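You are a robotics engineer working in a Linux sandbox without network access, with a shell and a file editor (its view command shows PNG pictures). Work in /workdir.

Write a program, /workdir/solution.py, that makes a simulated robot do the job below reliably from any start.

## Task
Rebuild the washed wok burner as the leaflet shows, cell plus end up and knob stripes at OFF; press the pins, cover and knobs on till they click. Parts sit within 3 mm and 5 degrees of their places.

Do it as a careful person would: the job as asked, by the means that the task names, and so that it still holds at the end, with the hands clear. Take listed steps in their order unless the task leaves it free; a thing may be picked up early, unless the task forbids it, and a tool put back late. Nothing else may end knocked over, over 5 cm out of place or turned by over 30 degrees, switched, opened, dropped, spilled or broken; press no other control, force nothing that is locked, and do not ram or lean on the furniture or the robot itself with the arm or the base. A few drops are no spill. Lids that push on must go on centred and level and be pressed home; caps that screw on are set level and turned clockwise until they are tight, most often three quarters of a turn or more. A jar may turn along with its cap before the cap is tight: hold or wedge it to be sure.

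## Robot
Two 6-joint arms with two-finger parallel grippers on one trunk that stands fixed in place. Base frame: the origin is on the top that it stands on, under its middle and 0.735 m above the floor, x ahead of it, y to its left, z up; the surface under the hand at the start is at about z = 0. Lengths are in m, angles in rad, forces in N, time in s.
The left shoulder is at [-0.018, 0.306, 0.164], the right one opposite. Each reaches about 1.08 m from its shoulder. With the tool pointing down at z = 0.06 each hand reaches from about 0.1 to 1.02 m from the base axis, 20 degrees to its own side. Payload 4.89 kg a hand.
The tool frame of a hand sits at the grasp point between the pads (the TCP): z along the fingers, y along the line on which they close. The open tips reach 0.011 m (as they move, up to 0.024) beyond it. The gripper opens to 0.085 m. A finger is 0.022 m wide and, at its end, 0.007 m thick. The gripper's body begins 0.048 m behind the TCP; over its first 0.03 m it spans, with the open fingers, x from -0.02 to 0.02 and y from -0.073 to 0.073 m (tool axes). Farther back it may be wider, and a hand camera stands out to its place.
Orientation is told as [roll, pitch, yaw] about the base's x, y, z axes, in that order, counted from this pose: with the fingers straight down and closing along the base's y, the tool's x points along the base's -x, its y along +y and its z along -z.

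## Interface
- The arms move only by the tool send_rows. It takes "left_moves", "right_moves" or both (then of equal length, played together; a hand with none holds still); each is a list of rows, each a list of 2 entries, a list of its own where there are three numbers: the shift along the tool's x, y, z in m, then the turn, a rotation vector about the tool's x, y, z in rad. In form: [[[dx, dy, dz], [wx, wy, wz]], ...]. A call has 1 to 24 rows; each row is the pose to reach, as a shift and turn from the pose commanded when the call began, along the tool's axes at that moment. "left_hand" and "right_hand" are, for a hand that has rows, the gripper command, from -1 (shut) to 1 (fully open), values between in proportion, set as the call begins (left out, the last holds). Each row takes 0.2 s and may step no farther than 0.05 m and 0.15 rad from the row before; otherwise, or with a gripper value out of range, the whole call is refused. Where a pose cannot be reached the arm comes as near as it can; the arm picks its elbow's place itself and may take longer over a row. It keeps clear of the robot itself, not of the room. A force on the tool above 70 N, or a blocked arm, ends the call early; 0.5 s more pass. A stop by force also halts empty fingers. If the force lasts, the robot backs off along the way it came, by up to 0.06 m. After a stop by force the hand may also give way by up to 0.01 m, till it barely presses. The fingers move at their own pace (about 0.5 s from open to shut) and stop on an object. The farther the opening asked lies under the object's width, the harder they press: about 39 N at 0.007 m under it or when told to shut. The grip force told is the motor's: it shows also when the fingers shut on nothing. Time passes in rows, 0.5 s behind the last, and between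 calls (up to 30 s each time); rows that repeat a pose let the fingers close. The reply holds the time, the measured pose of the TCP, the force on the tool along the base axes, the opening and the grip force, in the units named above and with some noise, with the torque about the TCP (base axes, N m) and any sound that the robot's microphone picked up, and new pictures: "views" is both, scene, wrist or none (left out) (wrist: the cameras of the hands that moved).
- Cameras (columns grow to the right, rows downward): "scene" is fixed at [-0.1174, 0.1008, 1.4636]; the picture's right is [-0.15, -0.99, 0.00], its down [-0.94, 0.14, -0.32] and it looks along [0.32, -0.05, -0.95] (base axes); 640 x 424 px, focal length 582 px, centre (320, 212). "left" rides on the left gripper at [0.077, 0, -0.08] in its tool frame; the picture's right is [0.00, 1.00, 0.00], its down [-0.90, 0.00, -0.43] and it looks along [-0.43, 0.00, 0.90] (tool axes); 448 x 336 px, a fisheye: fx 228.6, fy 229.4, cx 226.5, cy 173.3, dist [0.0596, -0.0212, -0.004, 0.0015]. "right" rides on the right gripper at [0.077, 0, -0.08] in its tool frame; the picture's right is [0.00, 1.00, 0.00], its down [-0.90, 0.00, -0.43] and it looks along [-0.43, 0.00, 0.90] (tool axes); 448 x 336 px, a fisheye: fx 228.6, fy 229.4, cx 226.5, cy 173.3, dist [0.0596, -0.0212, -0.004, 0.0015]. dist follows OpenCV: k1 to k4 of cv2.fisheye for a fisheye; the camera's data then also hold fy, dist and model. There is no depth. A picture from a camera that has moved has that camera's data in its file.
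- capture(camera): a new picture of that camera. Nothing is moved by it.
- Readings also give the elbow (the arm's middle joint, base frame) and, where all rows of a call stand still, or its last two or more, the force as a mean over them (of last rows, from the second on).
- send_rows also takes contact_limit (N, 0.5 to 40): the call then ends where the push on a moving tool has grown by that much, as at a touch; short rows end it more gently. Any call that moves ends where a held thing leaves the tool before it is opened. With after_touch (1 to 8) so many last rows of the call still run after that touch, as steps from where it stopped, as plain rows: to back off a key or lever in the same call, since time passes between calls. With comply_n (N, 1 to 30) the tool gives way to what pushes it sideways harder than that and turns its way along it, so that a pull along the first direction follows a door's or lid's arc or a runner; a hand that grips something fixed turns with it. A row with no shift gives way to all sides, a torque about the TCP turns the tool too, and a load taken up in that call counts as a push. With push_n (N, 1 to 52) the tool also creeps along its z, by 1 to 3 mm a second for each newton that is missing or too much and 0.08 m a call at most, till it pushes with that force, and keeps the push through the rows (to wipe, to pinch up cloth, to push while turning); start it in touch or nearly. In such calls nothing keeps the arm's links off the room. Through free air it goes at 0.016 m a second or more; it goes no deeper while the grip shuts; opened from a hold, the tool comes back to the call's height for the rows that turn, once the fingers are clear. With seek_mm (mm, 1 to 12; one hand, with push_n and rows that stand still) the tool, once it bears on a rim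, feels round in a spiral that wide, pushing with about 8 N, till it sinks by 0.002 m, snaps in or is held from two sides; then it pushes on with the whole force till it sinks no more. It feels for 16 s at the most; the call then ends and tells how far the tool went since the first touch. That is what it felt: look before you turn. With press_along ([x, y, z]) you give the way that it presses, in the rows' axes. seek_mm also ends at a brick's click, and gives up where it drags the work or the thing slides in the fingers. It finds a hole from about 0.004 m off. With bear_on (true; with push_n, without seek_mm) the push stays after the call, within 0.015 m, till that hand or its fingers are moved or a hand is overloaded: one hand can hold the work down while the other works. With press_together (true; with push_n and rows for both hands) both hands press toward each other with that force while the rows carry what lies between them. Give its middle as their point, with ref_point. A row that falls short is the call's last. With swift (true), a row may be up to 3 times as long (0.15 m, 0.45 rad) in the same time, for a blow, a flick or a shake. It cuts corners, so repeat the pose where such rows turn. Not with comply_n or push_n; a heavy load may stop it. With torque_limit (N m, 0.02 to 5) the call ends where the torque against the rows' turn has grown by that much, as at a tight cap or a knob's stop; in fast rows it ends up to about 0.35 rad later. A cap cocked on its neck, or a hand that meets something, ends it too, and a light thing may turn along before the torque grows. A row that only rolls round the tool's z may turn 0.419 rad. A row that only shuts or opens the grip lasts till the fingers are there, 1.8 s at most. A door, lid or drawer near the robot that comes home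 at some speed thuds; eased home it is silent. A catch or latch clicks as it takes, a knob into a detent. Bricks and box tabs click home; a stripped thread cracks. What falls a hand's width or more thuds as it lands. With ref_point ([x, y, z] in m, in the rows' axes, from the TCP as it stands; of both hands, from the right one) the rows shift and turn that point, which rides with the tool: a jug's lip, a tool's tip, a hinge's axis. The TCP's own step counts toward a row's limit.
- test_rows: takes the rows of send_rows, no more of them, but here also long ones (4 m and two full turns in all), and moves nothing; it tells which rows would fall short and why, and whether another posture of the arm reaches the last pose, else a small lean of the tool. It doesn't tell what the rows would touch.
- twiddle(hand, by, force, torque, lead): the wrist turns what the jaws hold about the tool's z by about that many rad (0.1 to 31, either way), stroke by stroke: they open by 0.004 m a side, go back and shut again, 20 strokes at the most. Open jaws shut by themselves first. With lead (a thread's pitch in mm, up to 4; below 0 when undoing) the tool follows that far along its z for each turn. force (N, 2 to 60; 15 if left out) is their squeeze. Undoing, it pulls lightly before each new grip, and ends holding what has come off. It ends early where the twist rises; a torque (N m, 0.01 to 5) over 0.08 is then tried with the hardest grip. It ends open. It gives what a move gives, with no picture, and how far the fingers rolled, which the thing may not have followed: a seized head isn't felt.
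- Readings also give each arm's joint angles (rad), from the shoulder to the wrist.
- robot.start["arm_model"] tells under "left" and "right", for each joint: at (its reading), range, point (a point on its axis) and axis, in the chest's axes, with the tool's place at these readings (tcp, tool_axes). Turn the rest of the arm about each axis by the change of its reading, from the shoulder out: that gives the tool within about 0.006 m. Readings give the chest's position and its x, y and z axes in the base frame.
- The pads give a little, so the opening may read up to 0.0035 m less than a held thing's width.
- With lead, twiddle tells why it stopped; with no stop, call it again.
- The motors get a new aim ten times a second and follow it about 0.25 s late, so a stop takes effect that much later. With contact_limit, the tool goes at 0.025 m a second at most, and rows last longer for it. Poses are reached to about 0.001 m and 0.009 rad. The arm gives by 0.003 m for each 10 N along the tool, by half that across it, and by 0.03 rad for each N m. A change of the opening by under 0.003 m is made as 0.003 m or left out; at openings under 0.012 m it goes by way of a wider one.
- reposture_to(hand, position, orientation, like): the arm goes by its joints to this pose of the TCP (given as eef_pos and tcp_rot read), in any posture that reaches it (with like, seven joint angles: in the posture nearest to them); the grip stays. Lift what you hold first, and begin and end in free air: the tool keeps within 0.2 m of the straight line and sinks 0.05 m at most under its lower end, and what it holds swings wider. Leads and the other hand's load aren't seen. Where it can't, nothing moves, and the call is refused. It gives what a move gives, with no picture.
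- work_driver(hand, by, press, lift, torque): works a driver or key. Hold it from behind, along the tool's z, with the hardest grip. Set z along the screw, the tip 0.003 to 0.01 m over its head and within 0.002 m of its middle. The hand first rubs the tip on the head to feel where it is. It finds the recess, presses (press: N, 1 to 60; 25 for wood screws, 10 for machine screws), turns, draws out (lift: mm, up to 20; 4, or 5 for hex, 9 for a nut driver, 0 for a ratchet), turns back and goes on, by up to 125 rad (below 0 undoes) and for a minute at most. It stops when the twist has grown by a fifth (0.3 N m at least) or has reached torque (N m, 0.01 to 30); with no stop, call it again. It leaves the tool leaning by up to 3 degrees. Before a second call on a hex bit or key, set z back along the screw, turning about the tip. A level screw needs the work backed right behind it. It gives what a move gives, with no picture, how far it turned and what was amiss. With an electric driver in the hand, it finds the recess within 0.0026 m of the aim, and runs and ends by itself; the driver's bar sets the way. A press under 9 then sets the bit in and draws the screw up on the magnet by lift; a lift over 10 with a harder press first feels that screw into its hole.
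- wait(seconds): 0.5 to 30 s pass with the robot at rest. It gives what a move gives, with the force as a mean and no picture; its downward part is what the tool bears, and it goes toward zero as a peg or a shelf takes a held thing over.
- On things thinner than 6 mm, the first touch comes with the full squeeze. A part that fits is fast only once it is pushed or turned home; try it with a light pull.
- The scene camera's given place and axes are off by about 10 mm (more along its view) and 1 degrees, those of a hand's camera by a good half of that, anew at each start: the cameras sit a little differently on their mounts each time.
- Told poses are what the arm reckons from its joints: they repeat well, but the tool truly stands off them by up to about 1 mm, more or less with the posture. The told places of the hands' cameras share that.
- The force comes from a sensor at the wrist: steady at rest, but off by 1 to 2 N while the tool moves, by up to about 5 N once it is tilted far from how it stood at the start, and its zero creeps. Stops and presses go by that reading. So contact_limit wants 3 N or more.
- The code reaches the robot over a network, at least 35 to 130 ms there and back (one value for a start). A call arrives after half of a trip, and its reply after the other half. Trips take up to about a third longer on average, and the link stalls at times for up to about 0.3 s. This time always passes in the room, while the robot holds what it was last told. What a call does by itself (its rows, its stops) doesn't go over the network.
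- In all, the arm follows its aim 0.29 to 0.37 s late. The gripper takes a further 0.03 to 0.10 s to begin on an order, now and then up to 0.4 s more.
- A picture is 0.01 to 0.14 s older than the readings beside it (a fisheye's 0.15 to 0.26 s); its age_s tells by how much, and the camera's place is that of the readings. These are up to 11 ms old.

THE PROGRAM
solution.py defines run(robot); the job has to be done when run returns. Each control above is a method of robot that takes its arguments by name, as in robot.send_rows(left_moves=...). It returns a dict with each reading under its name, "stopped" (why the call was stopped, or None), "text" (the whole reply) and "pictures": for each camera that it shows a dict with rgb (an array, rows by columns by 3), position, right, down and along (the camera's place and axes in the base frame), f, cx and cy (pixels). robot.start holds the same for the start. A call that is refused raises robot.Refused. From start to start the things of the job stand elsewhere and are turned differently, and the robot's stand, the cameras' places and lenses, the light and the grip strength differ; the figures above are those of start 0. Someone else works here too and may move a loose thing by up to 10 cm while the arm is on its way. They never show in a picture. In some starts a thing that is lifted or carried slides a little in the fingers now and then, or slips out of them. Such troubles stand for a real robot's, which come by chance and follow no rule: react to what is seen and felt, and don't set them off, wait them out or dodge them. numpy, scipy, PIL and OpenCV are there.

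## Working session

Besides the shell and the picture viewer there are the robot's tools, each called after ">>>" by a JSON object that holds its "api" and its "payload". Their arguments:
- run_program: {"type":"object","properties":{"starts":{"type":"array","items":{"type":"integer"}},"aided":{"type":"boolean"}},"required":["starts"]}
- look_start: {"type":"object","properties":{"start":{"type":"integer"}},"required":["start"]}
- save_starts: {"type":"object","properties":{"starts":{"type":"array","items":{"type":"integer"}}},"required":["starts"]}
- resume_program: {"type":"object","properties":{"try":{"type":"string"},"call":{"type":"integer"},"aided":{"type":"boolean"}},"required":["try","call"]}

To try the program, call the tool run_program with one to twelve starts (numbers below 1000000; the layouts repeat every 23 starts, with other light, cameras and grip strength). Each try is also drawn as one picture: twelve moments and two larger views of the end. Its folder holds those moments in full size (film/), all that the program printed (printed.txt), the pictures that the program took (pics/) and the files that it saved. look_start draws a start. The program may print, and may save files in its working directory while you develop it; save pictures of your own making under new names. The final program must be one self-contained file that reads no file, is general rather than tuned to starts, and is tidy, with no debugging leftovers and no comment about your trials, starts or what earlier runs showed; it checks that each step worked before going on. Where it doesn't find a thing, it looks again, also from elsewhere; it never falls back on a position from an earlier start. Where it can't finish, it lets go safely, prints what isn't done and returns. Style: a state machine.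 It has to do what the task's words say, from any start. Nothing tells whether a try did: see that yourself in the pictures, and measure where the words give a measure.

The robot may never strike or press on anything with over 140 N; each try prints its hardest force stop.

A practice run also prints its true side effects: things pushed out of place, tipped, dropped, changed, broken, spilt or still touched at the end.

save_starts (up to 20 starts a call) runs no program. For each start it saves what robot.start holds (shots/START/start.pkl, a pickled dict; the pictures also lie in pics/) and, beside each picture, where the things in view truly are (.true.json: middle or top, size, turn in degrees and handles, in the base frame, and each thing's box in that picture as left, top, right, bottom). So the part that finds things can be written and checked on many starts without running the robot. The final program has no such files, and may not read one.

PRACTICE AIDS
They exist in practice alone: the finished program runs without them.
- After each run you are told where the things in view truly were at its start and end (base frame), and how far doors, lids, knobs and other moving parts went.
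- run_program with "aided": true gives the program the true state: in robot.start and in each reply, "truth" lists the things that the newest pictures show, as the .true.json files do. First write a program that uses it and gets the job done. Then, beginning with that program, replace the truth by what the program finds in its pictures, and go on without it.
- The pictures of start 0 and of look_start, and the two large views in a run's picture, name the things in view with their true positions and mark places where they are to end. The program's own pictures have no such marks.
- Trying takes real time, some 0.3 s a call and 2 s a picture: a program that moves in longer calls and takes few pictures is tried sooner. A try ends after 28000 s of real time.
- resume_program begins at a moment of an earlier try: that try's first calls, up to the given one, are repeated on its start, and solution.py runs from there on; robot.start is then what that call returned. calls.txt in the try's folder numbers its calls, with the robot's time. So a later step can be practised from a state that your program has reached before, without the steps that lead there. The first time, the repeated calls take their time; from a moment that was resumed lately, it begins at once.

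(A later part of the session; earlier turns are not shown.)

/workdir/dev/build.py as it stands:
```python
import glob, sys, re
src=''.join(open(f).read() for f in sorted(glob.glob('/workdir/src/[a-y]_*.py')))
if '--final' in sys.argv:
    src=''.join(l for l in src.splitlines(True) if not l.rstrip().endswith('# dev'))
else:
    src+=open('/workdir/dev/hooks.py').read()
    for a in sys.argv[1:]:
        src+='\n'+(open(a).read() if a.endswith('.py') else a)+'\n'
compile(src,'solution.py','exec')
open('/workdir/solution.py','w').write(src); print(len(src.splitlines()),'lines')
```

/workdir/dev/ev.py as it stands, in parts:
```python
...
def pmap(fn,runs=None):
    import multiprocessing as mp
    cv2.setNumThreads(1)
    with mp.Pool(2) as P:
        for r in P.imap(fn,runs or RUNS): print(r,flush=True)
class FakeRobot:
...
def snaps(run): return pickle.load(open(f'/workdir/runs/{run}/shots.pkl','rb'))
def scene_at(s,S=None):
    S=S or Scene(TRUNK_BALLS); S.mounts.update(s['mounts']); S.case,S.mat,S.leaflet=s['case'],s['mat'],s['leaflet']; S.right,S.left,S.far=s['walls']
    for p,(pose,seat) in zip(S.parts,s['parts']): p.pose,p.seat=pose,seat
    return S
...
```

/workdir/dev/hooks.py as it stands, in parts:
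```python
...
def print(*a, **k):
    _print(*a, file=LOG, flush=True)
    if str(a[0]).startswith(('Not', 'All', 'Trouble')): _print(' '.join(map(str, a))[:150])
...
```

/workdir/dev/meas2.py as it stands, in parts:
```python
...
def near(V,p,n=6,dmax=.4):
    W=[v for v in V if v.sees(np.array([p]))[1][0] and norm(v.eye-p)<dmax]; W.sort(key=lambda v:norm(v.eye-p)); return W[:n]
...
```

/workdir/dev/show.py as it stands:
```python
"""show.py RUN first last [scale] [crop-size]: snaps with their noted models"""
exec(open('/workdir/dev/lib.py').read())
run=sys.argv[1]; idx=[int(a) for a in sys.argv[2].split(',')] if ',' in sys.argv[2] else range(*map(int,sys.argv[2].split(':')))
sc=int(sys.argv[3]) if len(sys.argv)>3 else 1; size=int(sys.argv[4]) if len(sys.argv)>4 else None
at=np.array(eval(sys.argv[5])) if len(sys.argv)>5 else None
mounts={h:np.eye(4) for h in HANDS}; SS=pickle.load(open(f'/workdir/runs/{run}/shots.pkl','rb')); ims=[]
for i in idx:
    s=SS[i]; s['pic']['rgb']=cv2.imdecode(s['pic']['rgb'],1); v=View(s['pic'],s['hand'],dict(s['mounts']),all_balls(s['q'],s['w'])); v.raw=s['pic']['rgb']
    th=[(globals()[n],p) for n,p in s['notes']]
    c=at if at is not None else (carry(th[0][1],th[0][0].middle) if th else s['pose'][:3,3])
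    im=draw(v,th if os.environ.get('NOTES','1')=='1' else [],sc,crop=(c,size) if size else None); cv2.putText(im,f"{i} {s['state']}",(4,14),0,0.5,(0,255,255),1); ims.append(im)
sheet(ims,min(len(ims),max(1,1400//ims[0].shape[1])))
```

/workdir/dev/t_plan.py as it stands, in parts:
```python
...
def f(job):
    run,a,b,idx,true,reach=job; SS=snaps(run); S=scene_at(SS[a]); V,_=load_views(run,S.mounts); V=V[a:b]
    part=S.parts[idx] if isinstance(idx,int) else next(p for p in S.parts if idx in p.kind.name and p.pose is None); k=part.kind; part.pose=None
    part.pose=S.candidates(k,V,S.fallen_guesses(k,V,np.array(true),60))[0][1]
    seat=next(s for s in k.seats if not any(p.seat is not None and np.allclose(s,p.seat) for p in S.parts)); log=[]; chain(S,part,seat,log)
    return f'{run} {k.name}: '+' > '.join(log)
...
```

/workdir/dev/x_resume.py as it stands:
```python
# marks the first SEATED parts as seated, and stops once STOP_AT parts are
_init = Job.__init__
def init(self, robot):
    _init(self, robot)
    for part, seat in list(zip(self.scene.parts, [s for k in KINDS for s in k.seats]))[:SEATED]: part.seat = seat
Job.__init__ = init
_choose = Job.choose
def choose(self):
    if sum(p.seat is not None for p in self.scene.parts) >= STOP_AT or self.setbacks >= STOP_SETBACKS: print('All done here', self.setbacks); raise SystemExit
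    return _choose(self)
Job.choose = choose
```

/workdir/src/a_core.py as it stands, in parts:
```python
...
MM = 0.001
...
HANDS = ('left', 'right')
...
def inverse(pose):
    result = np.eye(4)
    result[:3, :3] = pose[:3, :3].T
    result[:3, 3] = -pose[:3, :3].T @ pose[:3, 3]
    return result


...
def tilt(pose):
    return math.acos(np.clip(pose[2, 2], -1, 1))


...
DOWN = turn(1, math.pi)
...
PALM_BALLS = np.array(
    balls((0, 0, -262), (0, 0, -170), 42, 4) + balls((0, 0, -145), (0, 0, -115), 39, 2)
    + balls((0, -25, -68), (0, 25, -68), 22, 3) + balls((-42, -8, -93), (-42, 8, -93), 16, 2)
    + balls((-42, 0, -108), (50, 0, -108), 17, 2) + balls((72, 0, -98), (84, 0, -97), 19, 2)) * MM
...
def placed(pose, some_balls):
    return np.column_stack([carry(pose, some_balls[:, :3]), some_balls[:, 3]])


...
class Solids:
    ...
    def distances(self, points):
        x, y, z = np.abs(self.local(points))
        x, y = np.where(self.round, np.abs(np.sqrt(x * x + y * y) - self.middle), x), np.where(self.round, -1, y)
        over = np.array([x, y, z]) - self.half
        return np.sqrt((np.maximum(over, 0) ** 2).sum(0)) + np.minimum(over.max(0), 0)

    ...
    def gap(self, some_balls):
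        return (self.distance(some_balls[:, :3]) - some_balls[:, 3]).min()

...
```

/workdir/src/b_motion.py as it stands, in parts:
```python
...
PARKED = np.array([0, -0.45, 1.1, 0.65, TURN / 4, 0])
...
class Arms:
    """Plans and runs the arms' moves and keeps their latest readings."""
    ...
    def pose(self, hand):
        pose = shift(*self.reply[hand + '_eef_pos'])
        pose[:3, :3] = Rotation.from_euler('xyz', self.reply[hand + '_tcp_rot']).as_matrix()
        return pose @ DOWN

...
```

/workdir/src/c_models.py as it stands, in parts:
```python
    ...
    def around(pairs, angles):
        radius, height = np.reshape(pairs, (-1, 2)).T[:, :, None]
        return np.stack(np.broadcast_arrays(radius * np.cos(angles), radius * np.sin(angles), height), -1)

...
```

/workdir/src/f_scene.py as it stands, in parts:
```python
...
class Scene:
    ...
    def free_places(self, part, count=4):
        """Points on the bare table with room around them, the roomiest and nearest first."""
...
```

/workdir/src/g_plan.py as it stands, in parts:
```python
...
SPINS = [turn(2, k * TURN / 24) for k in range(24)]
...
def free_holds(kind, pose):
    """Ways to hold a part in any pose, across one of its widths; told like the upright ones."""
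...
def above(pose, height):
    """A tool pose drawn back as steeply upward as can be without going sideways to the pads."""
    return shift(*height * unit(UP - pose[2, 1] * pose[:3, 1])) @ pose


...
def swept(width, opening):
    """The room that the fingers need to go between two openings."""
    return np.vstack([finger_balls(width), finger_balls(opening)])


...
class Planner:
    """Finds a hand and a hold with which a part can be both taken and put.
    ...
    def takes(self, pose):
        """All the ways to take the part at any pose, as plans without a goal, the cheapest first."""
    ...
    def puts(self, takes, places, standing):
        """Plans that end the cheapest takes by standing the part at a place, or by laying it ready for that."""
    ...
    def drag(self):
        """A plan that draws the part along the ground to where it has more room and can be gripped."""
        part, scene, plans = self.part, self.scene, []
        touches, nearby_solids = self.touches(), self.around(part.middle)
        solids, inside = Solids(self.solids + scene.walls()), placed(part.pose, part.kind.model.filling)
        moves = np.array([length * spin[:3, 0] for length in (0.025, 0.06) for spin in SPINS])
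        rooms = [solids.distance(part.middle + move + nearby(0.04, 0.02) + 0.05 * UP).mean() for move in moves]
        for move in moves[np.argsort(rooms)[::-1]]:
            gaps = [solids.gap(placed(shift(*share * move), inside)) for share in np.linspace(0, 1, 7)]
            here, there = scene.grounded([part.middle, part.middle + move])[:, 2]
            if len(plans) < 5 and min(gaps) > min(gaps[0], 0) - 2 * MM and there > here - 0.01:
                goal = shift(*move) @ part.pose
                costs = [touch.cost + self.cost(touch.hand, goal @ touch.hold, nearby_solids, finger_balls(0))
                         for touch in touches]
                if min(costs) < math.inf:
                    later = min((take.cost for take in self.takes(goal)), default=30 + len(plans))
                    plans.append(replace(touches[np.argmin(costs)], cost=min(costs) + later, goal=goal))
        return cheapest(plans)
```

View /workdir/pics/a.png

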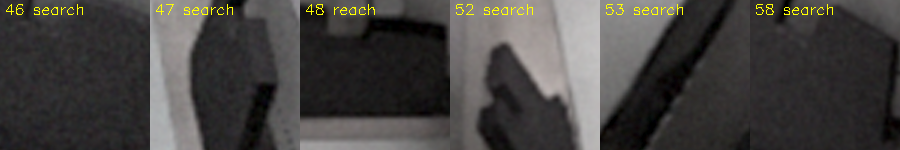

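```bash
cd /workdir && export OMP_NUM_THREADS=1 OPENBLAS_NUM_THREADS=1 && NOTES=0 python3 dev/show.py 023_start173 46,47,48,52,53,58 2 460 "(0.335,-0.088,0.03)"; cat src/b_motion.py; sed -n 150,264p src/a_core.py
```

```text
# ---------------------------------------------------------------- moving the arms

OPEN = 0.085
GIVE = 0.0003          # m that the arm gives for each N along the tool
LINK_GAP = 0.034
HAND_GAP = 0.012
TRAVEL_GAP = 0.02
NO_BALLS = np.zeros((0, 4))
PARKED = np.array([0, -0.45, 1.1, 0.65, TURN / 4, 0])


class Trouble(Exception):
    """A step did not work out; the state machine decides what to try next."""


class Arms:
    """Plans and runs the arms' moves and keeps their latest readings."""

    def __init__(self, robot):
        self.robot = robot
        self.reply = robot.start
        self.load = {hand: NO_BALLS for hand in HANDS}
        self.random = np.random.default_rng(0)
        self.clicked = False

    def pose(self, hand):
        pose = shift(*self.reply[hand + '_eef_pos'])
        pose[:3, :3] = Rotation.from_euler('xyz', self.reply[hand + '_tcp_rot']).as_matrix()
        return pose @ DOWN

    def joints(self, hand):
        return np.delete(np.array(self.reply[hand + '_joint angles']), 2)

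    def parked(self, hand):
        return np.abs(self.joints(hand) - PARKED).max() < 0.05

    def width(self, hand):
        return self.reply[hand + '_width']

    def bearing(self, hand):
        """The upward force on the tool."""
        return self.reply[hand + '_wrist_force'][2]

    def force(self, hand):  # dev
        return np.array(self.reply[hand + '_wrist_force'])  # dev
  # dev
    def tool_balls(self, hand, width=None):
        fingers = finger_balls(self.width(hand) if width is None else width)
        return np.vstack([PALM_BALLS, fingers, self.load[hand]])

    def gauge(self, hand, things, walls, other_joints):
        """A function that gives the gap to the things, and the gap to spare to the walls and the robot itself.

        It takes joint angles, the tool's balls and more of them that may come near the things.
        """
        things, walls, other = Solids(things), Solids(walls), OTHER[hand]
        others = np.vstack([body_balls(other, other_joints, self.tool_balls(other)), FOOT_BALLS - [0, 0, 0, 0.006]])

        def gaps(q, tool_balls, exempt=NO_BALLS):
            body = body_balls(hand, q, np.vstack([tool_balls, exempt]))
            links = min(ball_gap(body[ARM_WRIST:], body[:ARM_ROOT]), ball_gap(body[4:], others),
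                        walls.gap(body[8:ARM_END]))
            rest = min(ball_gap(body[8:], MAST_BALLS), walls.gap(body[4:]))
            spare = min(links - LINK_GAP, rest - HAND_GAP, wrist_ahead(q) - 0.115)
            return things.gap(body[8:len(body) - len(exempt)]), spare
        return gaps

    def route(self, hand, start, goal, gaps):
        """Joint waypoints from the start to the goal that keep clear, or None."""
        least = np.minimum(np.minimum(gaps(start), gaps(goal)) - 0.004, [TRAVEL_GAP, 0])

        def clear(path):
            steps = spread(path, 0.04)
            return all(np.all(gaps(q) >= least) for q in steps[::5] + steps)

        def raised(q, height):
            return joints_for(hand, shift(z=height) @ tool_pose(hand, q))

        if clear([start, goal]):
            return [start, goal]
        tops = [tool_pose(hand, q)[2, 3] for q in (start, goal)]
        for height in (0, 0.04, 0.1, 0.2):
            path = [start, raised(start, max(tops) + height - tops[0]),
                    raised(goal, max(tops) + height - tops[1]), goal]
            if all(q is not None for q in path) and clear(path):
                return path
        for attempt in range(300):
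            vias = [start + (goal - start) * share + self.detour(0.2 + attempt / 400)
                    for share in ((0.5,), (0.1, 0.9))[attempt % 2]]
            path = [start, *np.clip(vias, JOINT_LOW, JOINT_HIGH), goal]
            if clear(path):
                return path
        return None

    def detour(self, size):
        """A random change of the joints that keeps the tool's lean."""
        pan, lift, elbow = self.random.normal(0, size, 3)
        return np.array([pan, lift, elbow, lift + elbow, 0, 0])

    def rows(self, hand, poses):
        here = self.pose(hand)
        return [[part.tolist() for part in between(here, pose)] for pose in poses]

    def send(self, hand, poses, width=None, **options):
        """Runs the poses as rows and tells why they were stopped, if they were."""
        if width is not None:
            options[hand + '_hand'] = float(np.clip(2 * width / OPEN - 1, -1, 1))
        for first in range(0, len(poses), 24):
            options[hand + '_moves'] = self.rows(hand, poses[first:first + 24])
            try:
                self.reply = self.robot.send_rows(**options)
            except self.robot.Refused as refusal:
                raise Trouble(f'a move was refused: {refusal}') from refusal
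            self.clicked |= 'snap' in self.reply['text']
            if self.reply['stopped']:
                return self.reply['stopped']
            if 'out of reach' in self.reply['text']:
                return 'out of reach'
        return None

    def line(self, hand, goal, step=0.04, rest=1, **options):
        """Moves the tool straight to a pose."""
        here = self.pose(hand)
        move, spin = between(here, goal)
        count = max(1, math.ceil(max(norm(move) / step, norm(spin) / 0.13)))
        poses = [here @ twist(np.r_[move, spin] * i / count) for i in range(1, count + 1)]
        return self.send(hand, poses + [goal] * rest, **options)

    def grip(self, hand, width, rest=3):
        return self.send(hand, [self.pose(hand)] * rest, width=width)

    def follow(self, hand, path, rest=2, **options):
        """Moves the arm along joint waypoints, setting off and arriving gently."""
        offset = self.pose(hand) @ inverse(tool_pose(hand, path[0]))
        fine = [offset @ tool_pose(hand, q) for q in spread(path, 0.008)]
        steps = [between(a, b) for a, b in zip(fine, fine[1:])]
        way = np.cumsum([0] + [max(norm(move) / 0.04, norm(spin) / 0.13) for move, spin in steps])
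        marks = np.linspace(0.35, way[-1] - 0.3, math.ceil(way[-1] + 0.35)) if way[-1] > 0.7 else []
        poses = [fine[i] for i in np.searchsorted(way, marks)]
        return self.send(hand, poses + [fine[-1]] * (rest + 1), **options)


def spread(path, step):
    """The joint path with points no farther apart than the step."""
    points = [path[0]]
    for a, b in zip(path, path[1:]):
        points += list(np.linspace(a, b, math.ceil(np.abs(b - a).max() / step) + 1)[1:])
    return points

ARM_BALLS = [np.array(link) * MM for link in (
    balls((0, 0, -100), (0, 0, 20), 62, 4),
    balls((0, -38, 0), (0, -158, 0), 61, 4) + balls((0, -138, 50), (0, -138, 400), 52, 9),
    balls((0, -27, 0), (0, -147, 0), 57, 4) + balls((0, -7, 60), (0, -7, 390), 42, 9),
    balls((0, 13, 0), (0, -127, 0), 42, 5) + balls((20, -134, 0), (110, -134, 0), 42, 3))]
ARM_ROOT, ARM_WRIST, ARM_END = 17, 30, 38
PALM_BALLS = np.array(
    balls((0, 0, -262), (0, 0, -170), 42, 4) + balls((0, 0, -145), (0, 0, -115), 39, 2)
    + balls((0, -25, -68), (0, 25, -68), 22, 3) + balls((-42, -8, -93), (-42, 8, -93), 16, 2)
    + balls((-42, 0, -108), (50, 0, -108), 17, 2) + balls((72, 0, -98), (84, 0, -97), 19, 2)) * MM
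FOOT_BALLS = np.array(balls((0, 0, 0), (0, 0, 0), 52, 1) + balls((0, 0, 40), (0, 0, 70), 35, 2)) * MM
MAST_BALLS = np.array(balls((-60, 0, 95), (68, 0, 95), 31, 6) + balls((-15, 0, 130), (-100, 0, 800), 35, 18)
                      + balls((-100, -50, 850), (-100, 50, 850), 100, 2)) * MM
TRUNK_BALLS = np.vstack([FOOT_BALLS, MAST_BALLS])


def fingertip(width):
    """How far the fingertips reach beyond the TCP at this opening."""
    return 0.0248 - 2.5 * (width - 0.012) ** 2


@functools.lru_cache
def finger_balls(width):
    side, tip = width / 2 / MM, fingertip(width) / MM
    finger = [ball for x in (-8, 0, 8) for ball in
              balls((x, side + 3.5, tip - 3.5), (x, side + 3.5, tip - 34), 3.5, 5)
              + balls((x, side + 9, tip - 10), (x, side + 9, tip - 34), 3.7, 4)]
    for x in (-7, 7):
        finger += balls((x, side + 10, tip - 46), (x, side + 20, tip - 54), 12, 2)
        finger += balls((x, side + 22, tip - 62), (x, 40 + side / 3, -68), 14, 2)
        finger += balls((x * 1.6, side + 4, tip - 49), (x * 1.6, 9 + side / 3, -50), 9, 2)
    finger = np.array(finger) * MM
    return np.vstack([finger, finger * [1, -1, 1, 1]])


def placed(pose, some_balls):
    return np.column_stack([carry(pose, some_balls[:, :3]), some_balls[:, 3]])


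def body_balls(hand, q, tool_balls):
    return np.vstack([placed(frame, link) for frame, link
                      in zip(link_frames(hand, q), ARM_BALLS + [tool_balls])])


def ball_gap(a, b):
    squares = (a[:, :3] ** 2).sum(1)[:, None] + (b[:, :3] ** 2).sum(1) - 2 * a[:, :3] @ b[:, :3].T
    return (np.sqrt(np.maximum(squares, 0)) - a[:, 3:] - b[:, 3]).min()


# ---------------------------------------------------------------- things as boxes and tubes

def box(low, high):
    """A solid: its pose, its half sizes and, for a tube, the middle radius of its wall."""
    low, high = np.array(low) * MM, np.array(high) * MM
    return shift(*(low + high) / 2), (high - low) / 2, -1.0


def tube(inner, outer, bottom, top, x=0, y=0):
    wall = (outer - inner) / 2 if inner else outer
    return (shift(x * MM, y * MM, (bottom + top) / 2 * MM),
            np.array([wall, wall, (top - bottom) / 2]) * MM, (outer - wall) * MM)


def moved(pose, solids):
    return [(pose @ place, half, middle) for place, half, middle in solids]


class Solids:
    """Answers distance and line-of-sight questions for many solids at once."""

    def __init__(self, solids):
        self.solids = solids
        places, halves, self.middle = (np.array(column) for column in zip(*solids))
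        self.axes = np.ascontiguousarray(places[:, :3, :3].T)
        self.offset = np.einsum('sij,si->js', places[:, :3, :3], places[:, :3, 3])[:, None]
        self.half, self.round = halves.T[:, None], self.middle >= 0

    def local(self, points):
        """The points in each solid's frame, by axis, point and solid."""
        return points @ self.axes - self.offset

    def distances(self, points):
        x, y, z = np.abs(self.local(points))
        x, y = np.where(self.round, np.abs(np.sqrt(x * x + y * y) - self.middle), x), np.where(self.round, -1, y)
        over = np.array([x, y, z]) - self.half
        return np.sqrt((np.maximum(over, 0) ** 2).sum(0)) + np.minimum(over.max(0), 0)

    def distance(self, points):
        return self.distances(points).min(1)

    def around(self, points, reach):
        """The first solid and those that come within reach of the points."""
        near = self.distances(points).min(0) < reach
        return Solids(self.solids[:1] + list(itertools.compress(self.solids[1:], near[1:])))

    def gap(self, some_balls):
        return (self.distance(some_balls[:, :3]) - some_balls[:, 3]).min()

    def hide(self, points, eye):
        """Which of the points can't be seen from the eye."""
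        if len(points) > 2000:
            return np.hstack([self.hide(some, eye) for some in np.array_split(points, len(points) // 1000)])
        start = self.local(points).astype(np.float32)
        ray = self.local(eye[None]).astype(np.float32) - start + 1e-9
        half = np.copysign(np.float32(self.half - 0.3 * MM), ray)
        near, far = (-half - start) / ray, (half - start) / ray
        enter = np.maximum(np.where(self.round, near[2], near.max(0)), 0)
        leave = np.minimum(np.where(self.round, far[2], far.min(0)), 1)
        start, ray = start[:2], ray[:2]
        closest = np.clip(-(start * ray).sum(0) / (ray * ray).sum(0), enter, leave)
        least, first, last = (np.sqrt(((start + ray * t) ** 2).sum(0)) for t in (closest, enter, leave))
        wall = self.half[0] - 0.3 * MM
        in_wall = (least < self.middle + wall) & (np.maximum(first, last) > self.middle - wall)
        return ((enter < leave) & (in_wall | ~self.round)).any(1)
```

View /workdir/pics/a.png

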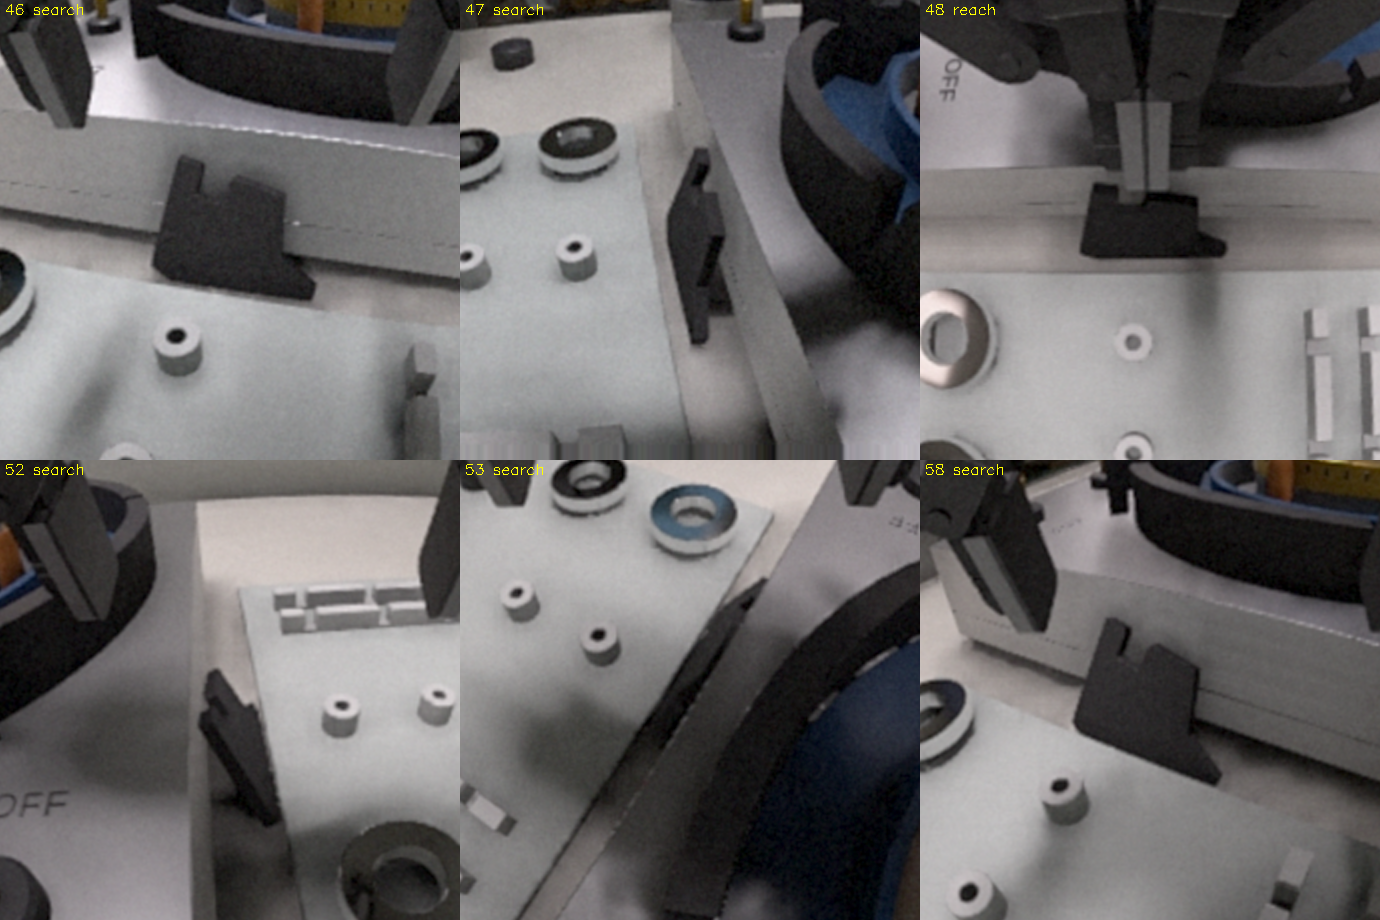

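```bash
cd /workdir && export OMP_NUM_THREADS=1 OPENBLAS_NUM_THREADS=1 && cp -r src old/src_022 && python3 - <<'E'
p='src/g_plan.py'; s=open(p).read()
old='''        """A plan that draws the part along the ground to where it has more room and can be gripped."""
'''
new='''        """A plan that draws the part along the ground to where it has more room and can be gripped.

        The foot of a tall part may catch on the way: it then tips over, out of its corner.
        """
'''
assert old in s; s=s.replace(old,new)
old='''        moves = np.array([length * spin[:3, 0] for length in (0.025, 0.06) for spin in SPINS])
'''
new='''        heights = inside[:, 2]
        inside = inside[heights > min(heights.min() + 0.02, heights.max() - 0.025)]
        moves = np.array([length * spin[:3, 0] for length in (0.025, 0.06) for spin in SPINS])
'''
assert old in s; s=s.replace(old,new)
open(p,'w').write(s)
E
python3 dev/build.py; cat > /tmp/t3.py <<'E'
exec(open('/workdir/dev/t_plan.py').read().split("def f(job)")[0])
SS=snaps('023_start173')
for i in (48,54,60):
    S=scene_at(SS[i]); part=S.parts[10]
    A=Arms(FakeRobot({h:PARKED for h in HANDS})); t0=time.time(); plan=Planner(A,S,part).drag()
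    print(i,plan.hand,round(plan.cost,1),(inverse(S.case)[:3,:3]@(plan.goal-part.pose)[:3,3]/MM).round(),'lean',round(tilt(part.pose@plan.hold@DOWN),2),round(time.time()-t0))
E
timeout 400 python3 /tmp/t3.py; grep -n "" runs/022_start173/calls.txt | sed -n 270,280p | cut -c1-140; grep -n "" runs/023_start173/calls.txt | wc -l
```

```text
2421 lines
48 right 5.3 [-15. -58.   0.] lean 0.2 10
54 right 7.9 [  1. -60.   0.] lean 0.2 6
60 right 8.6 [-15. -58.   0.] lean 0.2 5
270:270 544.1 s capture
271:271 548.8 s send_rows
272:272 559.3 s send_rows
273:273 560.8 s send_rows
274:274 562.3 s send_rows
275:275 564.0 s send_rows
276:276 564.1 s capture
277:277 565.9 s send_rows
278:278 568.5 s send_rows
279:279 568.6 s capture
280:280 571.4 s send_rows
417
```

```bash
cd /workdir && python3 dev/build.py dev/x_resume.py "SEATED=10; STOP_AT=11; STOP_SETBACKS=9"
```

```text
2436 lines
```

>>> {"api": "resume_program", "payload": {"try": "022_start173", "call": 275}}

```text
start 173: the program ran to its end; ended at 1432 s after 232 calls; force stops 0; side effects: none; picture: runs/024_start173/film.png
truly, at the start (base frame, m): wok burner case middle [0.34, 0.059, 0.05], turned -91.0 degrees; blue drip pan middle [0.42, 0.348, 0.01], turned -93.0 degrees; burner head middle [0.192, 0.285, 0.022], turned 2.0 degrees; brass flame ring middle [0.224, 0.463, 0.008], turned -165.0 degrees; brass centre burner middle [0.328, -0.245, 0.019], turned -90.0 degrees; red cell middle [0.328, -0.295, 0.039], turned -90.0 degrees; wok support arm middle [0.414, -0.144, 0.04], turned 0.0 degrees; wok support arm middle [0.414, -0.192, 0.04], turned 0.0 degrees; wok support arm middle [0.414, -0.24, 0.04], turned 0.0 degrees; wok support arm middle [0.414, -0.288, 0.04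], turned 0.0 degrees; wok support arm middle [0.414, -0.336, 0.04], turned 0.0 degrees; chrome bezel middle [0.238, -0.14, 0.02], turned -90.0 degrees; chrome bezel middle [0.238, -0.212, 0.02], turned -90.0 degrees; white spark pin middle [0.323, -0.366, 0.03], turned 142.0 degrees; black gas knob middle [0.254, -0.298, 0.02], turned 180.0 degrees; copper flame sensor middle [0.431, -0.394, 0.022], turned -24.0 degrees
truly, at the end (base frame, m): wok burner case middle [0.34, 0.059, 0.05], turned -91.0 degrees; blue drip pan middle [0.375, 0.059, 0.08], turned -111.0 degrees; burner head middle [0.374, 0.059, 0.092], turned -26.0 degrees; brass flame ring middle [0.374, 0.058, 0.1], turned 161.0 degrees; brass centre burner middle [0.373, 0.059, 0.117], turned -57.0 degrees; red cell middle [0.329, -0.298, 0.039], turned -90.0 degrees; wok support arm middle [0.283, -0.105, 0.011], turned -154.0 degrees; wok support arm middle [0.299, 0.116, 0.102], turned 143.0 degrees; wok support arm middle [0.297, 0.004, 0.102], turned -144.0 degrees; wok support arm middle [0.405, 0.148, 0.102], turned 71.0 degrees; wok support arm middle [0.47, 0.058, 0.102], turned -1.0 degrees; chrome bezel middle [0.238, -0.143, 0.02], turned -90.0 degrees; chrome bezel middle [0.238, -0.215, 0.02], turned -90.0 degrees; cell cover middle [0.043, -0.216, 0.011], turned -13.0 degrees; white spark pin middle [0.357, 0.117, 0.093], turned -124.0 degrees; black gas knob middle [0.255, -0.301, 0.02], turned -180.0 degrees
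Trouble with the support arm: there is no way to grip it
All done here 9
```

```bash
cd /workdir; cat runs/024_start173/trace.txt | cut -c1-170 | grep -v "look \|held \|case \|fitting\|-- choose\|Next" | awk '/\[snap/{printf "%s", $0; next} {print}' | tr -s ' ' | sed 's/\[snap \([0-9]*\) [a-z]*\]/#\1/g' | tail -90
```

```text
 centre burner (array([375.1, 59.4, 116.5]), 0.0)
 support arm (array([469.4, 58. , 102.1]), 0.0)
 support arm (array([405.5, 148.7, 102.1]), 0.0)
 support arm (array([299.5, 115.9, 102.1]), 0.0)
 support arm (array([297.9, 4.9, 102.1]), 0.0)
 support arm None
 cell (array([ 328.7, -293.2, 38.5]), 0.0)
 cell cover (array([ 42.2, -215.2, 10.1]), 0.0)
 bezel (array([ 238.1, -210.4, 19.5]), 0.0)
 bezel (array([ 237.4, -138.3, 19.5]), 0.0)
 knob (array([ 254.6, -296.6, 20.2]), 0.0)
 knob (array([ 223.4, -428.4, 12.2]), 0.0)
 -- search 720.3
 #30 #31 #32 seated support arm [0.1, 0.11, 0.19, 0.12] [-10.2 1.6 14. ] [ 0.1 0.5 -1.7] 5.71
 #33 seated support arm [0.1, 0.11, 0.19, 0.12] [-10.2 1.6 14. ] [ 0.1 0.5 -1.7] 5.71
 #34 #35 #36 #37 #38 #39 #40 #41 seated support arm [0.13, 0.05, 0.08, 0.02] [ 0.6 -0.1 -0.1] [-0. 0. 0.1] 0.23
 #42 #43 support arm 0.71 [340. -87. 22.] 2.78 TAKEN
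 -- reach 874.5
Trouble with the support arm: there is no way to grip it
 -- recover 874.5
 -- search 874.5
 #44 #45 #46 seated support arm [0.14, 0.05, 0.06, 0.09] [-0.2 -0.7 -0. ] [0. 0. 0.] 0.24
 #47 #48 support arm 0.7 [340. -87. 22.] 2.78 TAKEN
 -- reach 925.6
 plan support arm right 5.7 lean 2.88 0 (array([ 0.3347, -0.1352, 0.0588]), 2.7797062889355657)
 #49 -- drag 948.2
 in [ 0.61 -0.06 0.08] [ 0.6 0.4 -1.3] 0.0 TOUCH | 
 dragged [-14.69 -58.06 -19.32] [-0.1 0.7 -1.5] 0.0 None | 
 -- search 957.4
 #50 #51 #52 seated support arm [0.12, 0.11, 0.09, 0.18] [ 4.5 4.2 27.1] [ 4.4 -8.6 -12.8] 8.9
 #53 #54 support arm 0.65 [ 332. -105. 13.] 2.04 TAKEN
 -- reach 986.6
 plan support arm right 9.6 lean 2.18 0 (array([ 0.3661, -0.1451, 0.0307]), 2.042104231615535)
 #55 confirm [ 0.2 -0.4 0. ] 0.69
 -- drag 1002.2
 in [0.71 0.44 0.93] [-0.6 1.1 -0.3] 0.0 TOUCH | 
 dragged [23.91 -5.76 -8.87] [-4.5 1. 5. ] 0.0 None | 
 -- search 1009.7
 #56 #57 #58 #59 #60 support arm 0.63 [336. -99. 10.] 1.87 TAKEN
 -- reach 1059.0
 plan support arm left 31.6 lean 2.06 0 (array([ 0.3238, -0.1412, 0.0214]), 1.865135315838101)
 #61 -- drag 1078.7
 in [ 0.21 -0.49 -0.4 ] [-0.4 0.5 0.3] 0.0 TOUCH | 
 dragged [-23.79 -7.29 -0.6 ] [1.9 0.5 5.3] 0.0 None | 
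 -- search 1086.4
 #62 #63 #64 seated support arm [0.14, 0.07, 0.07, 0.1] [ 0.4 -0.5 0. ] [-0. -0. -0.1] 0.2
 #65 #66 support arm 0.69 [327. -98. 9.] 1.85 TAKEN
 -- reach 1130.0
 plan support arm right 32.4 lean 2.25 0 (array([ 0.315 , -0.1406, 0.0201]), 1.8456729071015712)
 #67 confirm [-0.4 0.3 0. ] 0.7
 -- drag 1139.5
 in [0.35 0.09 0.29] [-1. 0.9 1.4] 0.0 TOUCH | 
 dragged [-22.15 -6.61 0.09] [1.3 0.6 5.7] 0.0 None | 
 -- search 1147.2
 #68 #69 #70 seated support arm [0.13, 0.06, 0.09, 0.14] [ 0.2 -1.8 24.4] [-3.9 -5.8 0.4] 8.15
 #71 #72 support arm 0.75 [ 304. -103. 11.] 1.57 TAKEN
 -- reach 1197.0
 plan support arm right 30.8 lean 1.57 0 (array([ 0.316 , -0.1663, 0.011 ]), 1.5707963268813665)
 #73 confirm [0. 0.6 0. ] 0.74
 -- drag 1213.2
 in [-0.06 -0.29 -0.15] [-0.7 0. 0.4] 0.0 TOUCH | 
 dragged [ 0.54 -23.79 -0.15] [-1.5 4.6 6.5] 0.0 None | 
 -- search 1220.7
 #74 #75 #76 #77 #78 support arm 0.78 [ 304. -108. 11.] 1.57 TAKEN
 -- reach 1269.7
 plan support arm left 9.1 lean 1.73 0 (array([ 0.3183, -0.1699, 0.011 ]), 1.5707960509078243)
 #79 confirm [-1.2 -1. -0. ] 0.44
 -- drag 1292.5
 in [ 0.07 -0.37 -0.35] [ 0.3 -0.1 1.1] 0.0 TOUCH | 
 dragged [ 0.97 -23.77 -0.45] [0.5 2.6 5.1] 0.0 None | 
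 -- search 1300.2
 #80 #81 #82 seated support arm [0.13, 0.09, 0.12, 0.09] [-0.7 -0.3 -0. ] [ 0. 0. -0.1] 0.27
 #83 #84 support arm 0.76 [ 304. -110. 11.] 1.57 TAKEN
 -- reach 1339.4
 plan support arm right 7.6 lean 1.77 0 (array([ 0.3199, -0.1717, 0.011 ]), 1.5707949660976528)
 #85 confirm [ 0.6 -0.2 0. ] 0.71
 -- drag 1361.1
 in [-0.2 0.04 -0.05] [-0.8 0. 0.8] 0.0 TOUCH | 
 dragged [ -0.7 -25.26 -1.05] [-1.8 -0.5 2.9] 0.0 None | 
 -- search 1368.7
 #86 #87 #88 seated support arm [0.12, 0.04, 0.05, 0.09] [ 0.3 0.6 -0. ] [ 0. 0. -0.] 0.23
 #89 #90 support arm 0.81 [ 305. -111. 11.] 1.57 TAKEN
 -- reach 1409.8
 plan support arm right 8.6 lean 1.75 0 (array([ 0.2983, -0.1405, 0.011 ]), 1.570795534860171)
 #91 confirm [-0.3 -0.6 0. ] 0.67
 -- drag 1425.0
 in [ 0.31 0.36 -0.05] [-0.6 -0.6 1.1] 0.0 TOUCH | 
 dragged [-21.69 7.26 -0.15] [ 1.9 -1.2 4.7] 0.0 None | 
All done here 9
cpu 466.50047038
```

```bash
cd /workdir && export OMP_NUM_THREADS=1 OPENBLAS_NUM_THREADS=1 && python3 dev/show.py 024_start173 54,55,72,73,84,90 2 460 "(0.315,-0.108,0.01)"
```

```text
(no output)
```

View /workdir/pics/a.png

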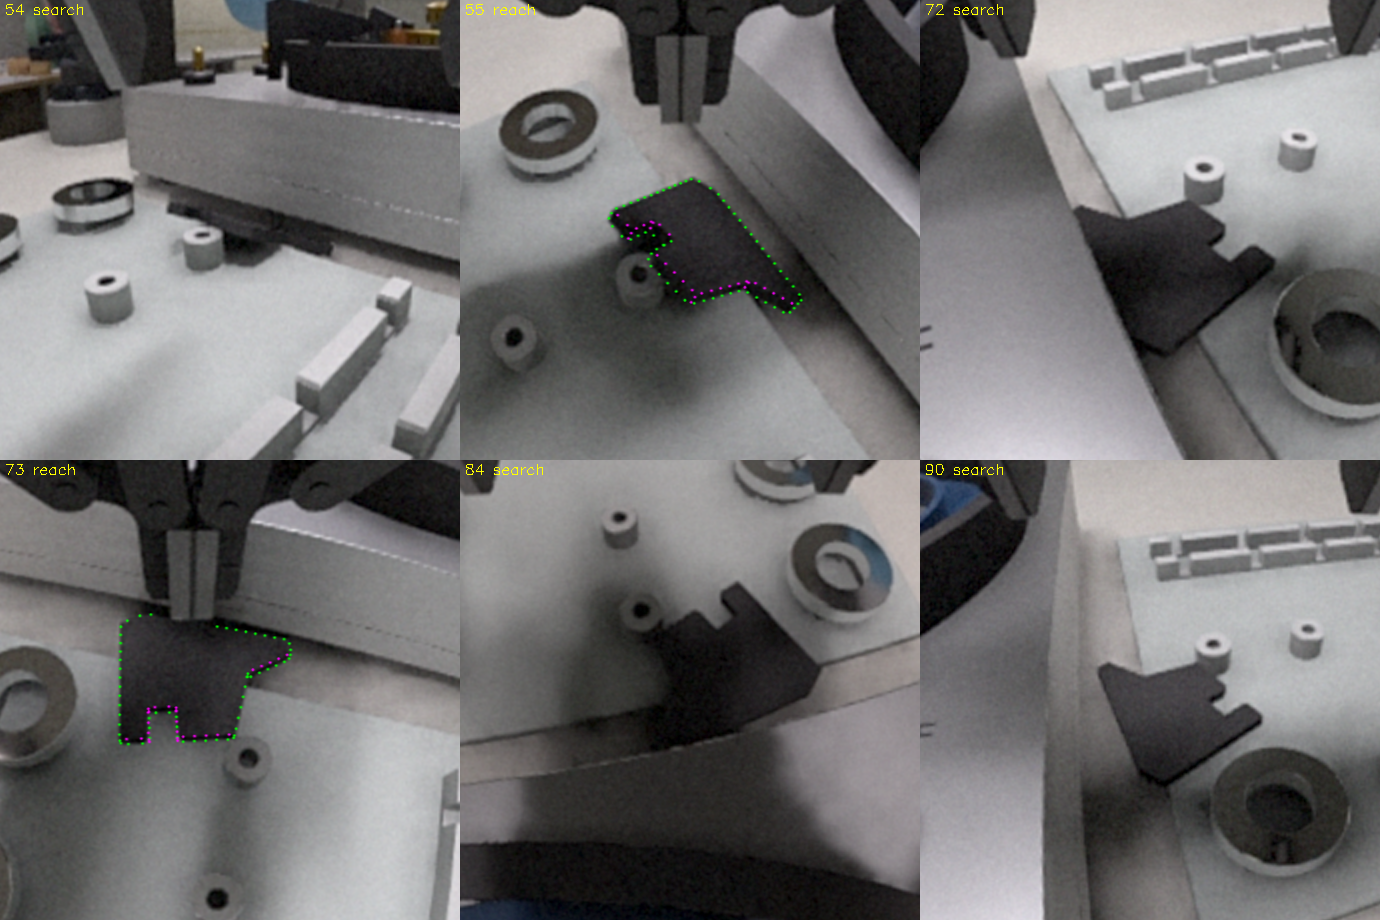

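```bash
cd /workdir && export OMP_NUM_THREADS=1 OPENBLAS_NUM_THREADS=1 && cat > /tmp/t4.py <<'E'
exec(open('/workdir/dev/t_plan.py').read().split("def f(job)")[0])
import collections
SS=snaps('024_start173')
def f(i):
    S=scene_at(SS[i]); part=S.parts[10]; P=part.pose; out=[]
    A=Arms(FakeRobot({h:PARKED for h in HANDS})); PL=Planner(A,S,part); near=PL.around(P[:3,3])
    best=collections.defaultdict(list)
    for extra,hold,w,o in free_holds(part.kind,P):
        pose=P@hold; F=swept(w,o); g=[near.gap(placed(above(pose,h),F)) for h in (0,.012,.03)]
        d=near.distances(placed(pose,F)[:,:3])-F[:,3:]; a,j=np.unravel_index(d.argmin(),d.shape)
        pg=near.gap(placed(pose,PALM_BALLS))
        if pg>0.005: best[round(w/MM,1)].append((float(round(min(g)/MM,1)),round(o/MM),float(round(tilt(pose@DOWN),2)),(near.solids[j][1]/MM).round().tolist(),(F[a]/MM).round().tolist(),float(round(pg/MM,1))))
    T=PL.takes(P); places=S.free_places(part)
    out.append(f'{i}: takes {len(T)} places {len(places)} stand {len(list(PL.puts(T,places,True)))} lay {len(list(PL.puts(T,places,False)))}')
    for w,v in best.items(): out.append(f'   {w} {len(v)} {sorted(v)[::-1][:4:2]}')
    return '\n'.join(out)
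pmap(f,[55,61,67,73,79,85,91])
E
timeout 500 python3 /tmp/t4.py; grep -n "def side_up" -A14 src/f_scene.py; grep -n "def free_places" -A22 src/f_scene.py; grep -n "filling" -B3 -A6 src/c_models.py
```

```text
55: takes 0 places 4 stand 0 lay 0
   71.6 123 [(-0.4, 85, 1.0, [160.0, 135.0, 35.0], [8.0, 39.0, 12.0, 4.0], 9.7), (-0.4, 77, 1.0, [160.0, 135.0, 35.0], [8.0, 39.0, 12.0, 4.0], 9.7)]
   68.3 111 [(-2.9, 85, 0.65, [2000.0, 2000.0, 50.0], [8.0, 38.0, 13.0, 4.0], 14.8), (-2.9, 78, 0.84, [2000.0, 2000.0, 50.0], [-8.0, -38.0, 13.0, 4.0], 16.9)]
61: takes 0 places 4 stand 0 lay 0
   71.6 108 [(-5.4, 85, 0.6, [140.0, 135.0, 4.0], [8.0, 39.0, 12.0, 4.0], 23.1), (-5.4, 82, 0.6, [140.0, 135.0, 4.0], [8.0, 39.0, 12.0, 4.0], 23.1)]
   68.3 105 [(-2.7, 78, 0.81, [2000.0, 2000.0, 50.0], [-8.0, -38.0, 13.0, 4.0], 15.6), (-2.7, 78, 0.62, [2000.0, 2000.0, 50.0], [-8.0, -38.0, 13.0, 4.0], 28.4)]
67: takes 0 places 4 stand 0 lay 0
   71.6 102 [(-5.9, 85, 0.6, [140.0, 135.0, 4.0], [8.0, 39.0, 12.0, 4.0], 22.7), (-5.9, 82, 0.6, [140.0, 135.0, 4.0], [8.0, 39.0, 12.0, 4.0], 22.7)]
   68.3 105 [(-2.8, 78, 0.81, [2000.0, 2000.0, 50.0], [-8.0, -38.0, 13.0, 4.0], 14.6), (-2.8, 78, 0.62, [2000.0, 2000.0, 50.0], [-8.0, -38.0, 13.0, 4.0], 27.5)]
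73: takes 0 places 4 stand 0 lay 0
   71.6 126 [(-0.9, 77, 0.2, [140.0, 135.0, 4.0], [8.0, 39.0, 12.0, 4.0], 18.3), (-2.6, 82, 0.2, [6.0, 6.0, 4.0], [8.0, 50.0, 3.0, 4.0], 18.3)]
   56.5 171 [(-14.0, 62, 1.0, [160.0, 135.0, 35.0], [7.0, -53.0, -43.0, 14.0], 12.0), (-15.1, 62, 1.0, [160.0, 135.0, 35.0], [7.0, -53.0, -43.0, 14.0], 10.8)]
   57.5 78 [(-19.4, 68, 0.0, [160.0, 135.0, 35.0], [7.0, 49.0, -34.0, 12.0], 7.4), (-19.4, 68, 0.0, [160.0, 135.0, 35.0], [7.0, 49.0, -34.0, 12.0], 7.1)]
   68.3 150 [(-6.2, 73, 0.4, [8.0, 8.0, 7.0], [8.0, -43.0, 7.0, 4.0], 25.4), (-6.7, 73, 0.6, [8.0, 8.0, 7.0], [8.0, -43.0, 7.0, 4.0], 18.9)]
79: takes 0 places 4 stand 0 lay 0
   71.6 138 [(-1.3, 77, 0.2, [6.0, 6.0, 4.0], [8.0, 47.0, 4.0, 4.0], 20.7), (-1.5, 77, 1.0, [6.0, 6.0, 4.0], [-8.0, -47.0, -4.0, 4.0], 5.1)]
   56.5 216 [(-5.1, 62, 1.0, [140.0, 135.0, 4.0], [-8.0, 32.0, 16.0, 4.0], 12.7), (-6.2, 62, 1.0, [160.0, 135.0, 35.0], [7.0, -53.0, -43.0, 14.0], 17.3)]
   57.5 168 [(-16.5, 80, 0.2, [160.0, 135.0, 35.0], [7.0, -50.0, -33.0, 12.0], 10.4), (-16.9, 68, 0.0, [160.0, 135.0, 35.0], [7.0, 54.0, -37.0, 12.0], 10.8)]
   68.3 156 [(-6.4, 85, 0.2, [8.0, 8.0, 7.0], [8.0, 38.0, 13.0, 4.0], 24.1), (-6.8, 85, 0.0, [8.0, 8.0, 7.0], [-8.0, -46.0, 8.0, 4.0], 19.3)]
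85: takes 0 places 4 stand 0 lay 0
   71.6 147 [(-2.6, 77, 0.8, [6.0, 6.0, 4.0], [8.0, 47.0, 4.0, 4.0], 8.4), (-2.6, 77, 0.8, [6.0, 6.0, 4.0], [-8.0, -47.0, 4.0, 4.0], 24.8)]
   56.5 228 [(1.3, 62, 1.0, [160.0, 135.0, 35.0], [7.0, -53.0, -43.0, 14.0], 19.8), (-0.5, 62, 1.0, [140.0, 135.0, 4.0], [-8.0, 32.0, 16.0, 4.0], 17.3)]
   57.5 279 [(-11.4, 62, 1.0, [160.0, 135.0, 35.0], [7.0, -53.0, -44.0, 14.0], 12.4), (-12.0, 62, 1.0, [160.0, 135.0, 35.0], [7.0, -53.0, -44.0, 14.0], 11.8)]
   68.3 165 [(-6.6, 85, 0.4, [8.0, 8.0, 7.0], [0.0, 38.0, 13.0, 4.0], 39.5), (-7.6, 85, 0.6, [8.0, 8.0, 7.0], [0.0, 43.0, 7.0, 4.0], 32.3)]
91: takes 0 places 4 stand 0 lay 0
   71.6 150 [(-2.4, 77, 1.0, [6.0, 6.0, 4.0], [0.0, -47.0, 4.0, 4.0], 7.2), (-2.4, 77, 0.8, [160.0, 135.0, 35.0], [-8.0, -42.0, 11.0, 4.0], 8.4)]
   56.5 231 [(2.0, 66, 1.0, [140.0, 135.0, 4.0], [-8.0, 32.0, 16.0, 4.0], 19.8), (1.8, 62, 0.8, [160.0, 135.0, 35.0], [7.0, -53.0, -43.0, 14.0], 29.4)]
   57.5 279 [(-6.6, 62, 1.0, [160.0, 135.0, 35.0], [7.0, -53.0, -44.0, 14.0], 12.7), (-7.4, 62, 1.0, [160.0, 135.0, 35.0], [7.0, -53.0, -44.0, 14.0], 17.2)]
   68.3 165 [(-6.7, 85, 0.4, [8.0, 8.0, 7.0], [8.0, -38.0, 6.0, 4.0], 40.1), (-6.8, 78, 0.4, [8.0, 8.0, 7.0], [8.0, -43.0, 10.0, 4.0], 40.1)]
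105:def side_up(model, direction):
106-    """Of the sides that can be up when a thing lies flat, the one nearest to a direction."""
107-    return unit(direction * [model is not ARM, 1, 0])
108-
109-
110-def levelled(model, pose):
111-    """The nearest pose in which the thing stands, lies or is upside down on level ground."""
112-    up, middle = pose[2, :3], shift(*carry(pose, model.middle))
113-    rest = unit(up * UP) if abs(up[2]) > 0.7 else side_up(model, up)
114-    return middle @ tipped(pose[:3, :3] @ rest, UP) @ inverse(middle) @ pose
115-
116-
117-@functools.cache
118-def attitudes(model):
119-    """Turns that cover all the ways in which a thing can lie."""
492:    def free_places(self, part, count=4):
493-        """Points on the bare table with room around them, the roomiest and nearest first."""
494-        xs, ys = np.arange(0.22, 0.6, 0.02), np.arange(self.right + 0.1, self.left - 0.1, 0.02)
495-        points = flat_grid(xs, ys).reshape(-1, 3)
496-        room = Solids(self.things()[1:] + self.walls()).distance(points) - part.kind.model.size
497-        worth = np.where(room > 0.03, np.minimum(room, 0.1) - 0.04 * norm(points - part.middle), -1)
498-        places = []
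499-        while len(places) < count and worth.max() > -1:
500-            places.append(points[worth.argmax()])
501-            worth[norm(points - places[-1]) < 0.17] = -1
502-        return places
503-
504-    def homes(self, kind):
505-        return [] if self.mat is None else [self.mat @ home for home in kind.homes]
506-
507-    def measure(self, kind, guess, views, hiders):
508-        """A score and a refined pose; the part is taken to rest level unless it clearly fits better otherwise."""
509-        model, results = kind.model, []
510-        if tilt(guess) < 0.001:
511-            level, leaning = guess, self.propped(model, guess)
512-        else:
513-            level, leaning = self.settled(model, levelled(model, guess)), guess
514-        grounds = self.grounded(carry(level, model.middle) + nearby(0.008, 0.008))[:, 2]
87-        self.corners = spaced(self.edges[:, 0], 24)
88-
89-    @functools.cached_property
90:    def filling(self):
91-        points = self.middle + np.random.default_rng(0).uniform(-0.5, 0.5, (3000, 3)) * np.ptp(self.edges[:, 0], axis=0)
92-        depth = -self.bulk.distance(points)
93-        return spaced(np.column_stack([points, depth])[depth > 0.45 * depth.max()], 24)
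94-
95-    def outline(self, eye):
96-        """The edges seen from an eye given in the thing's frame, and which of them are contours."""
```

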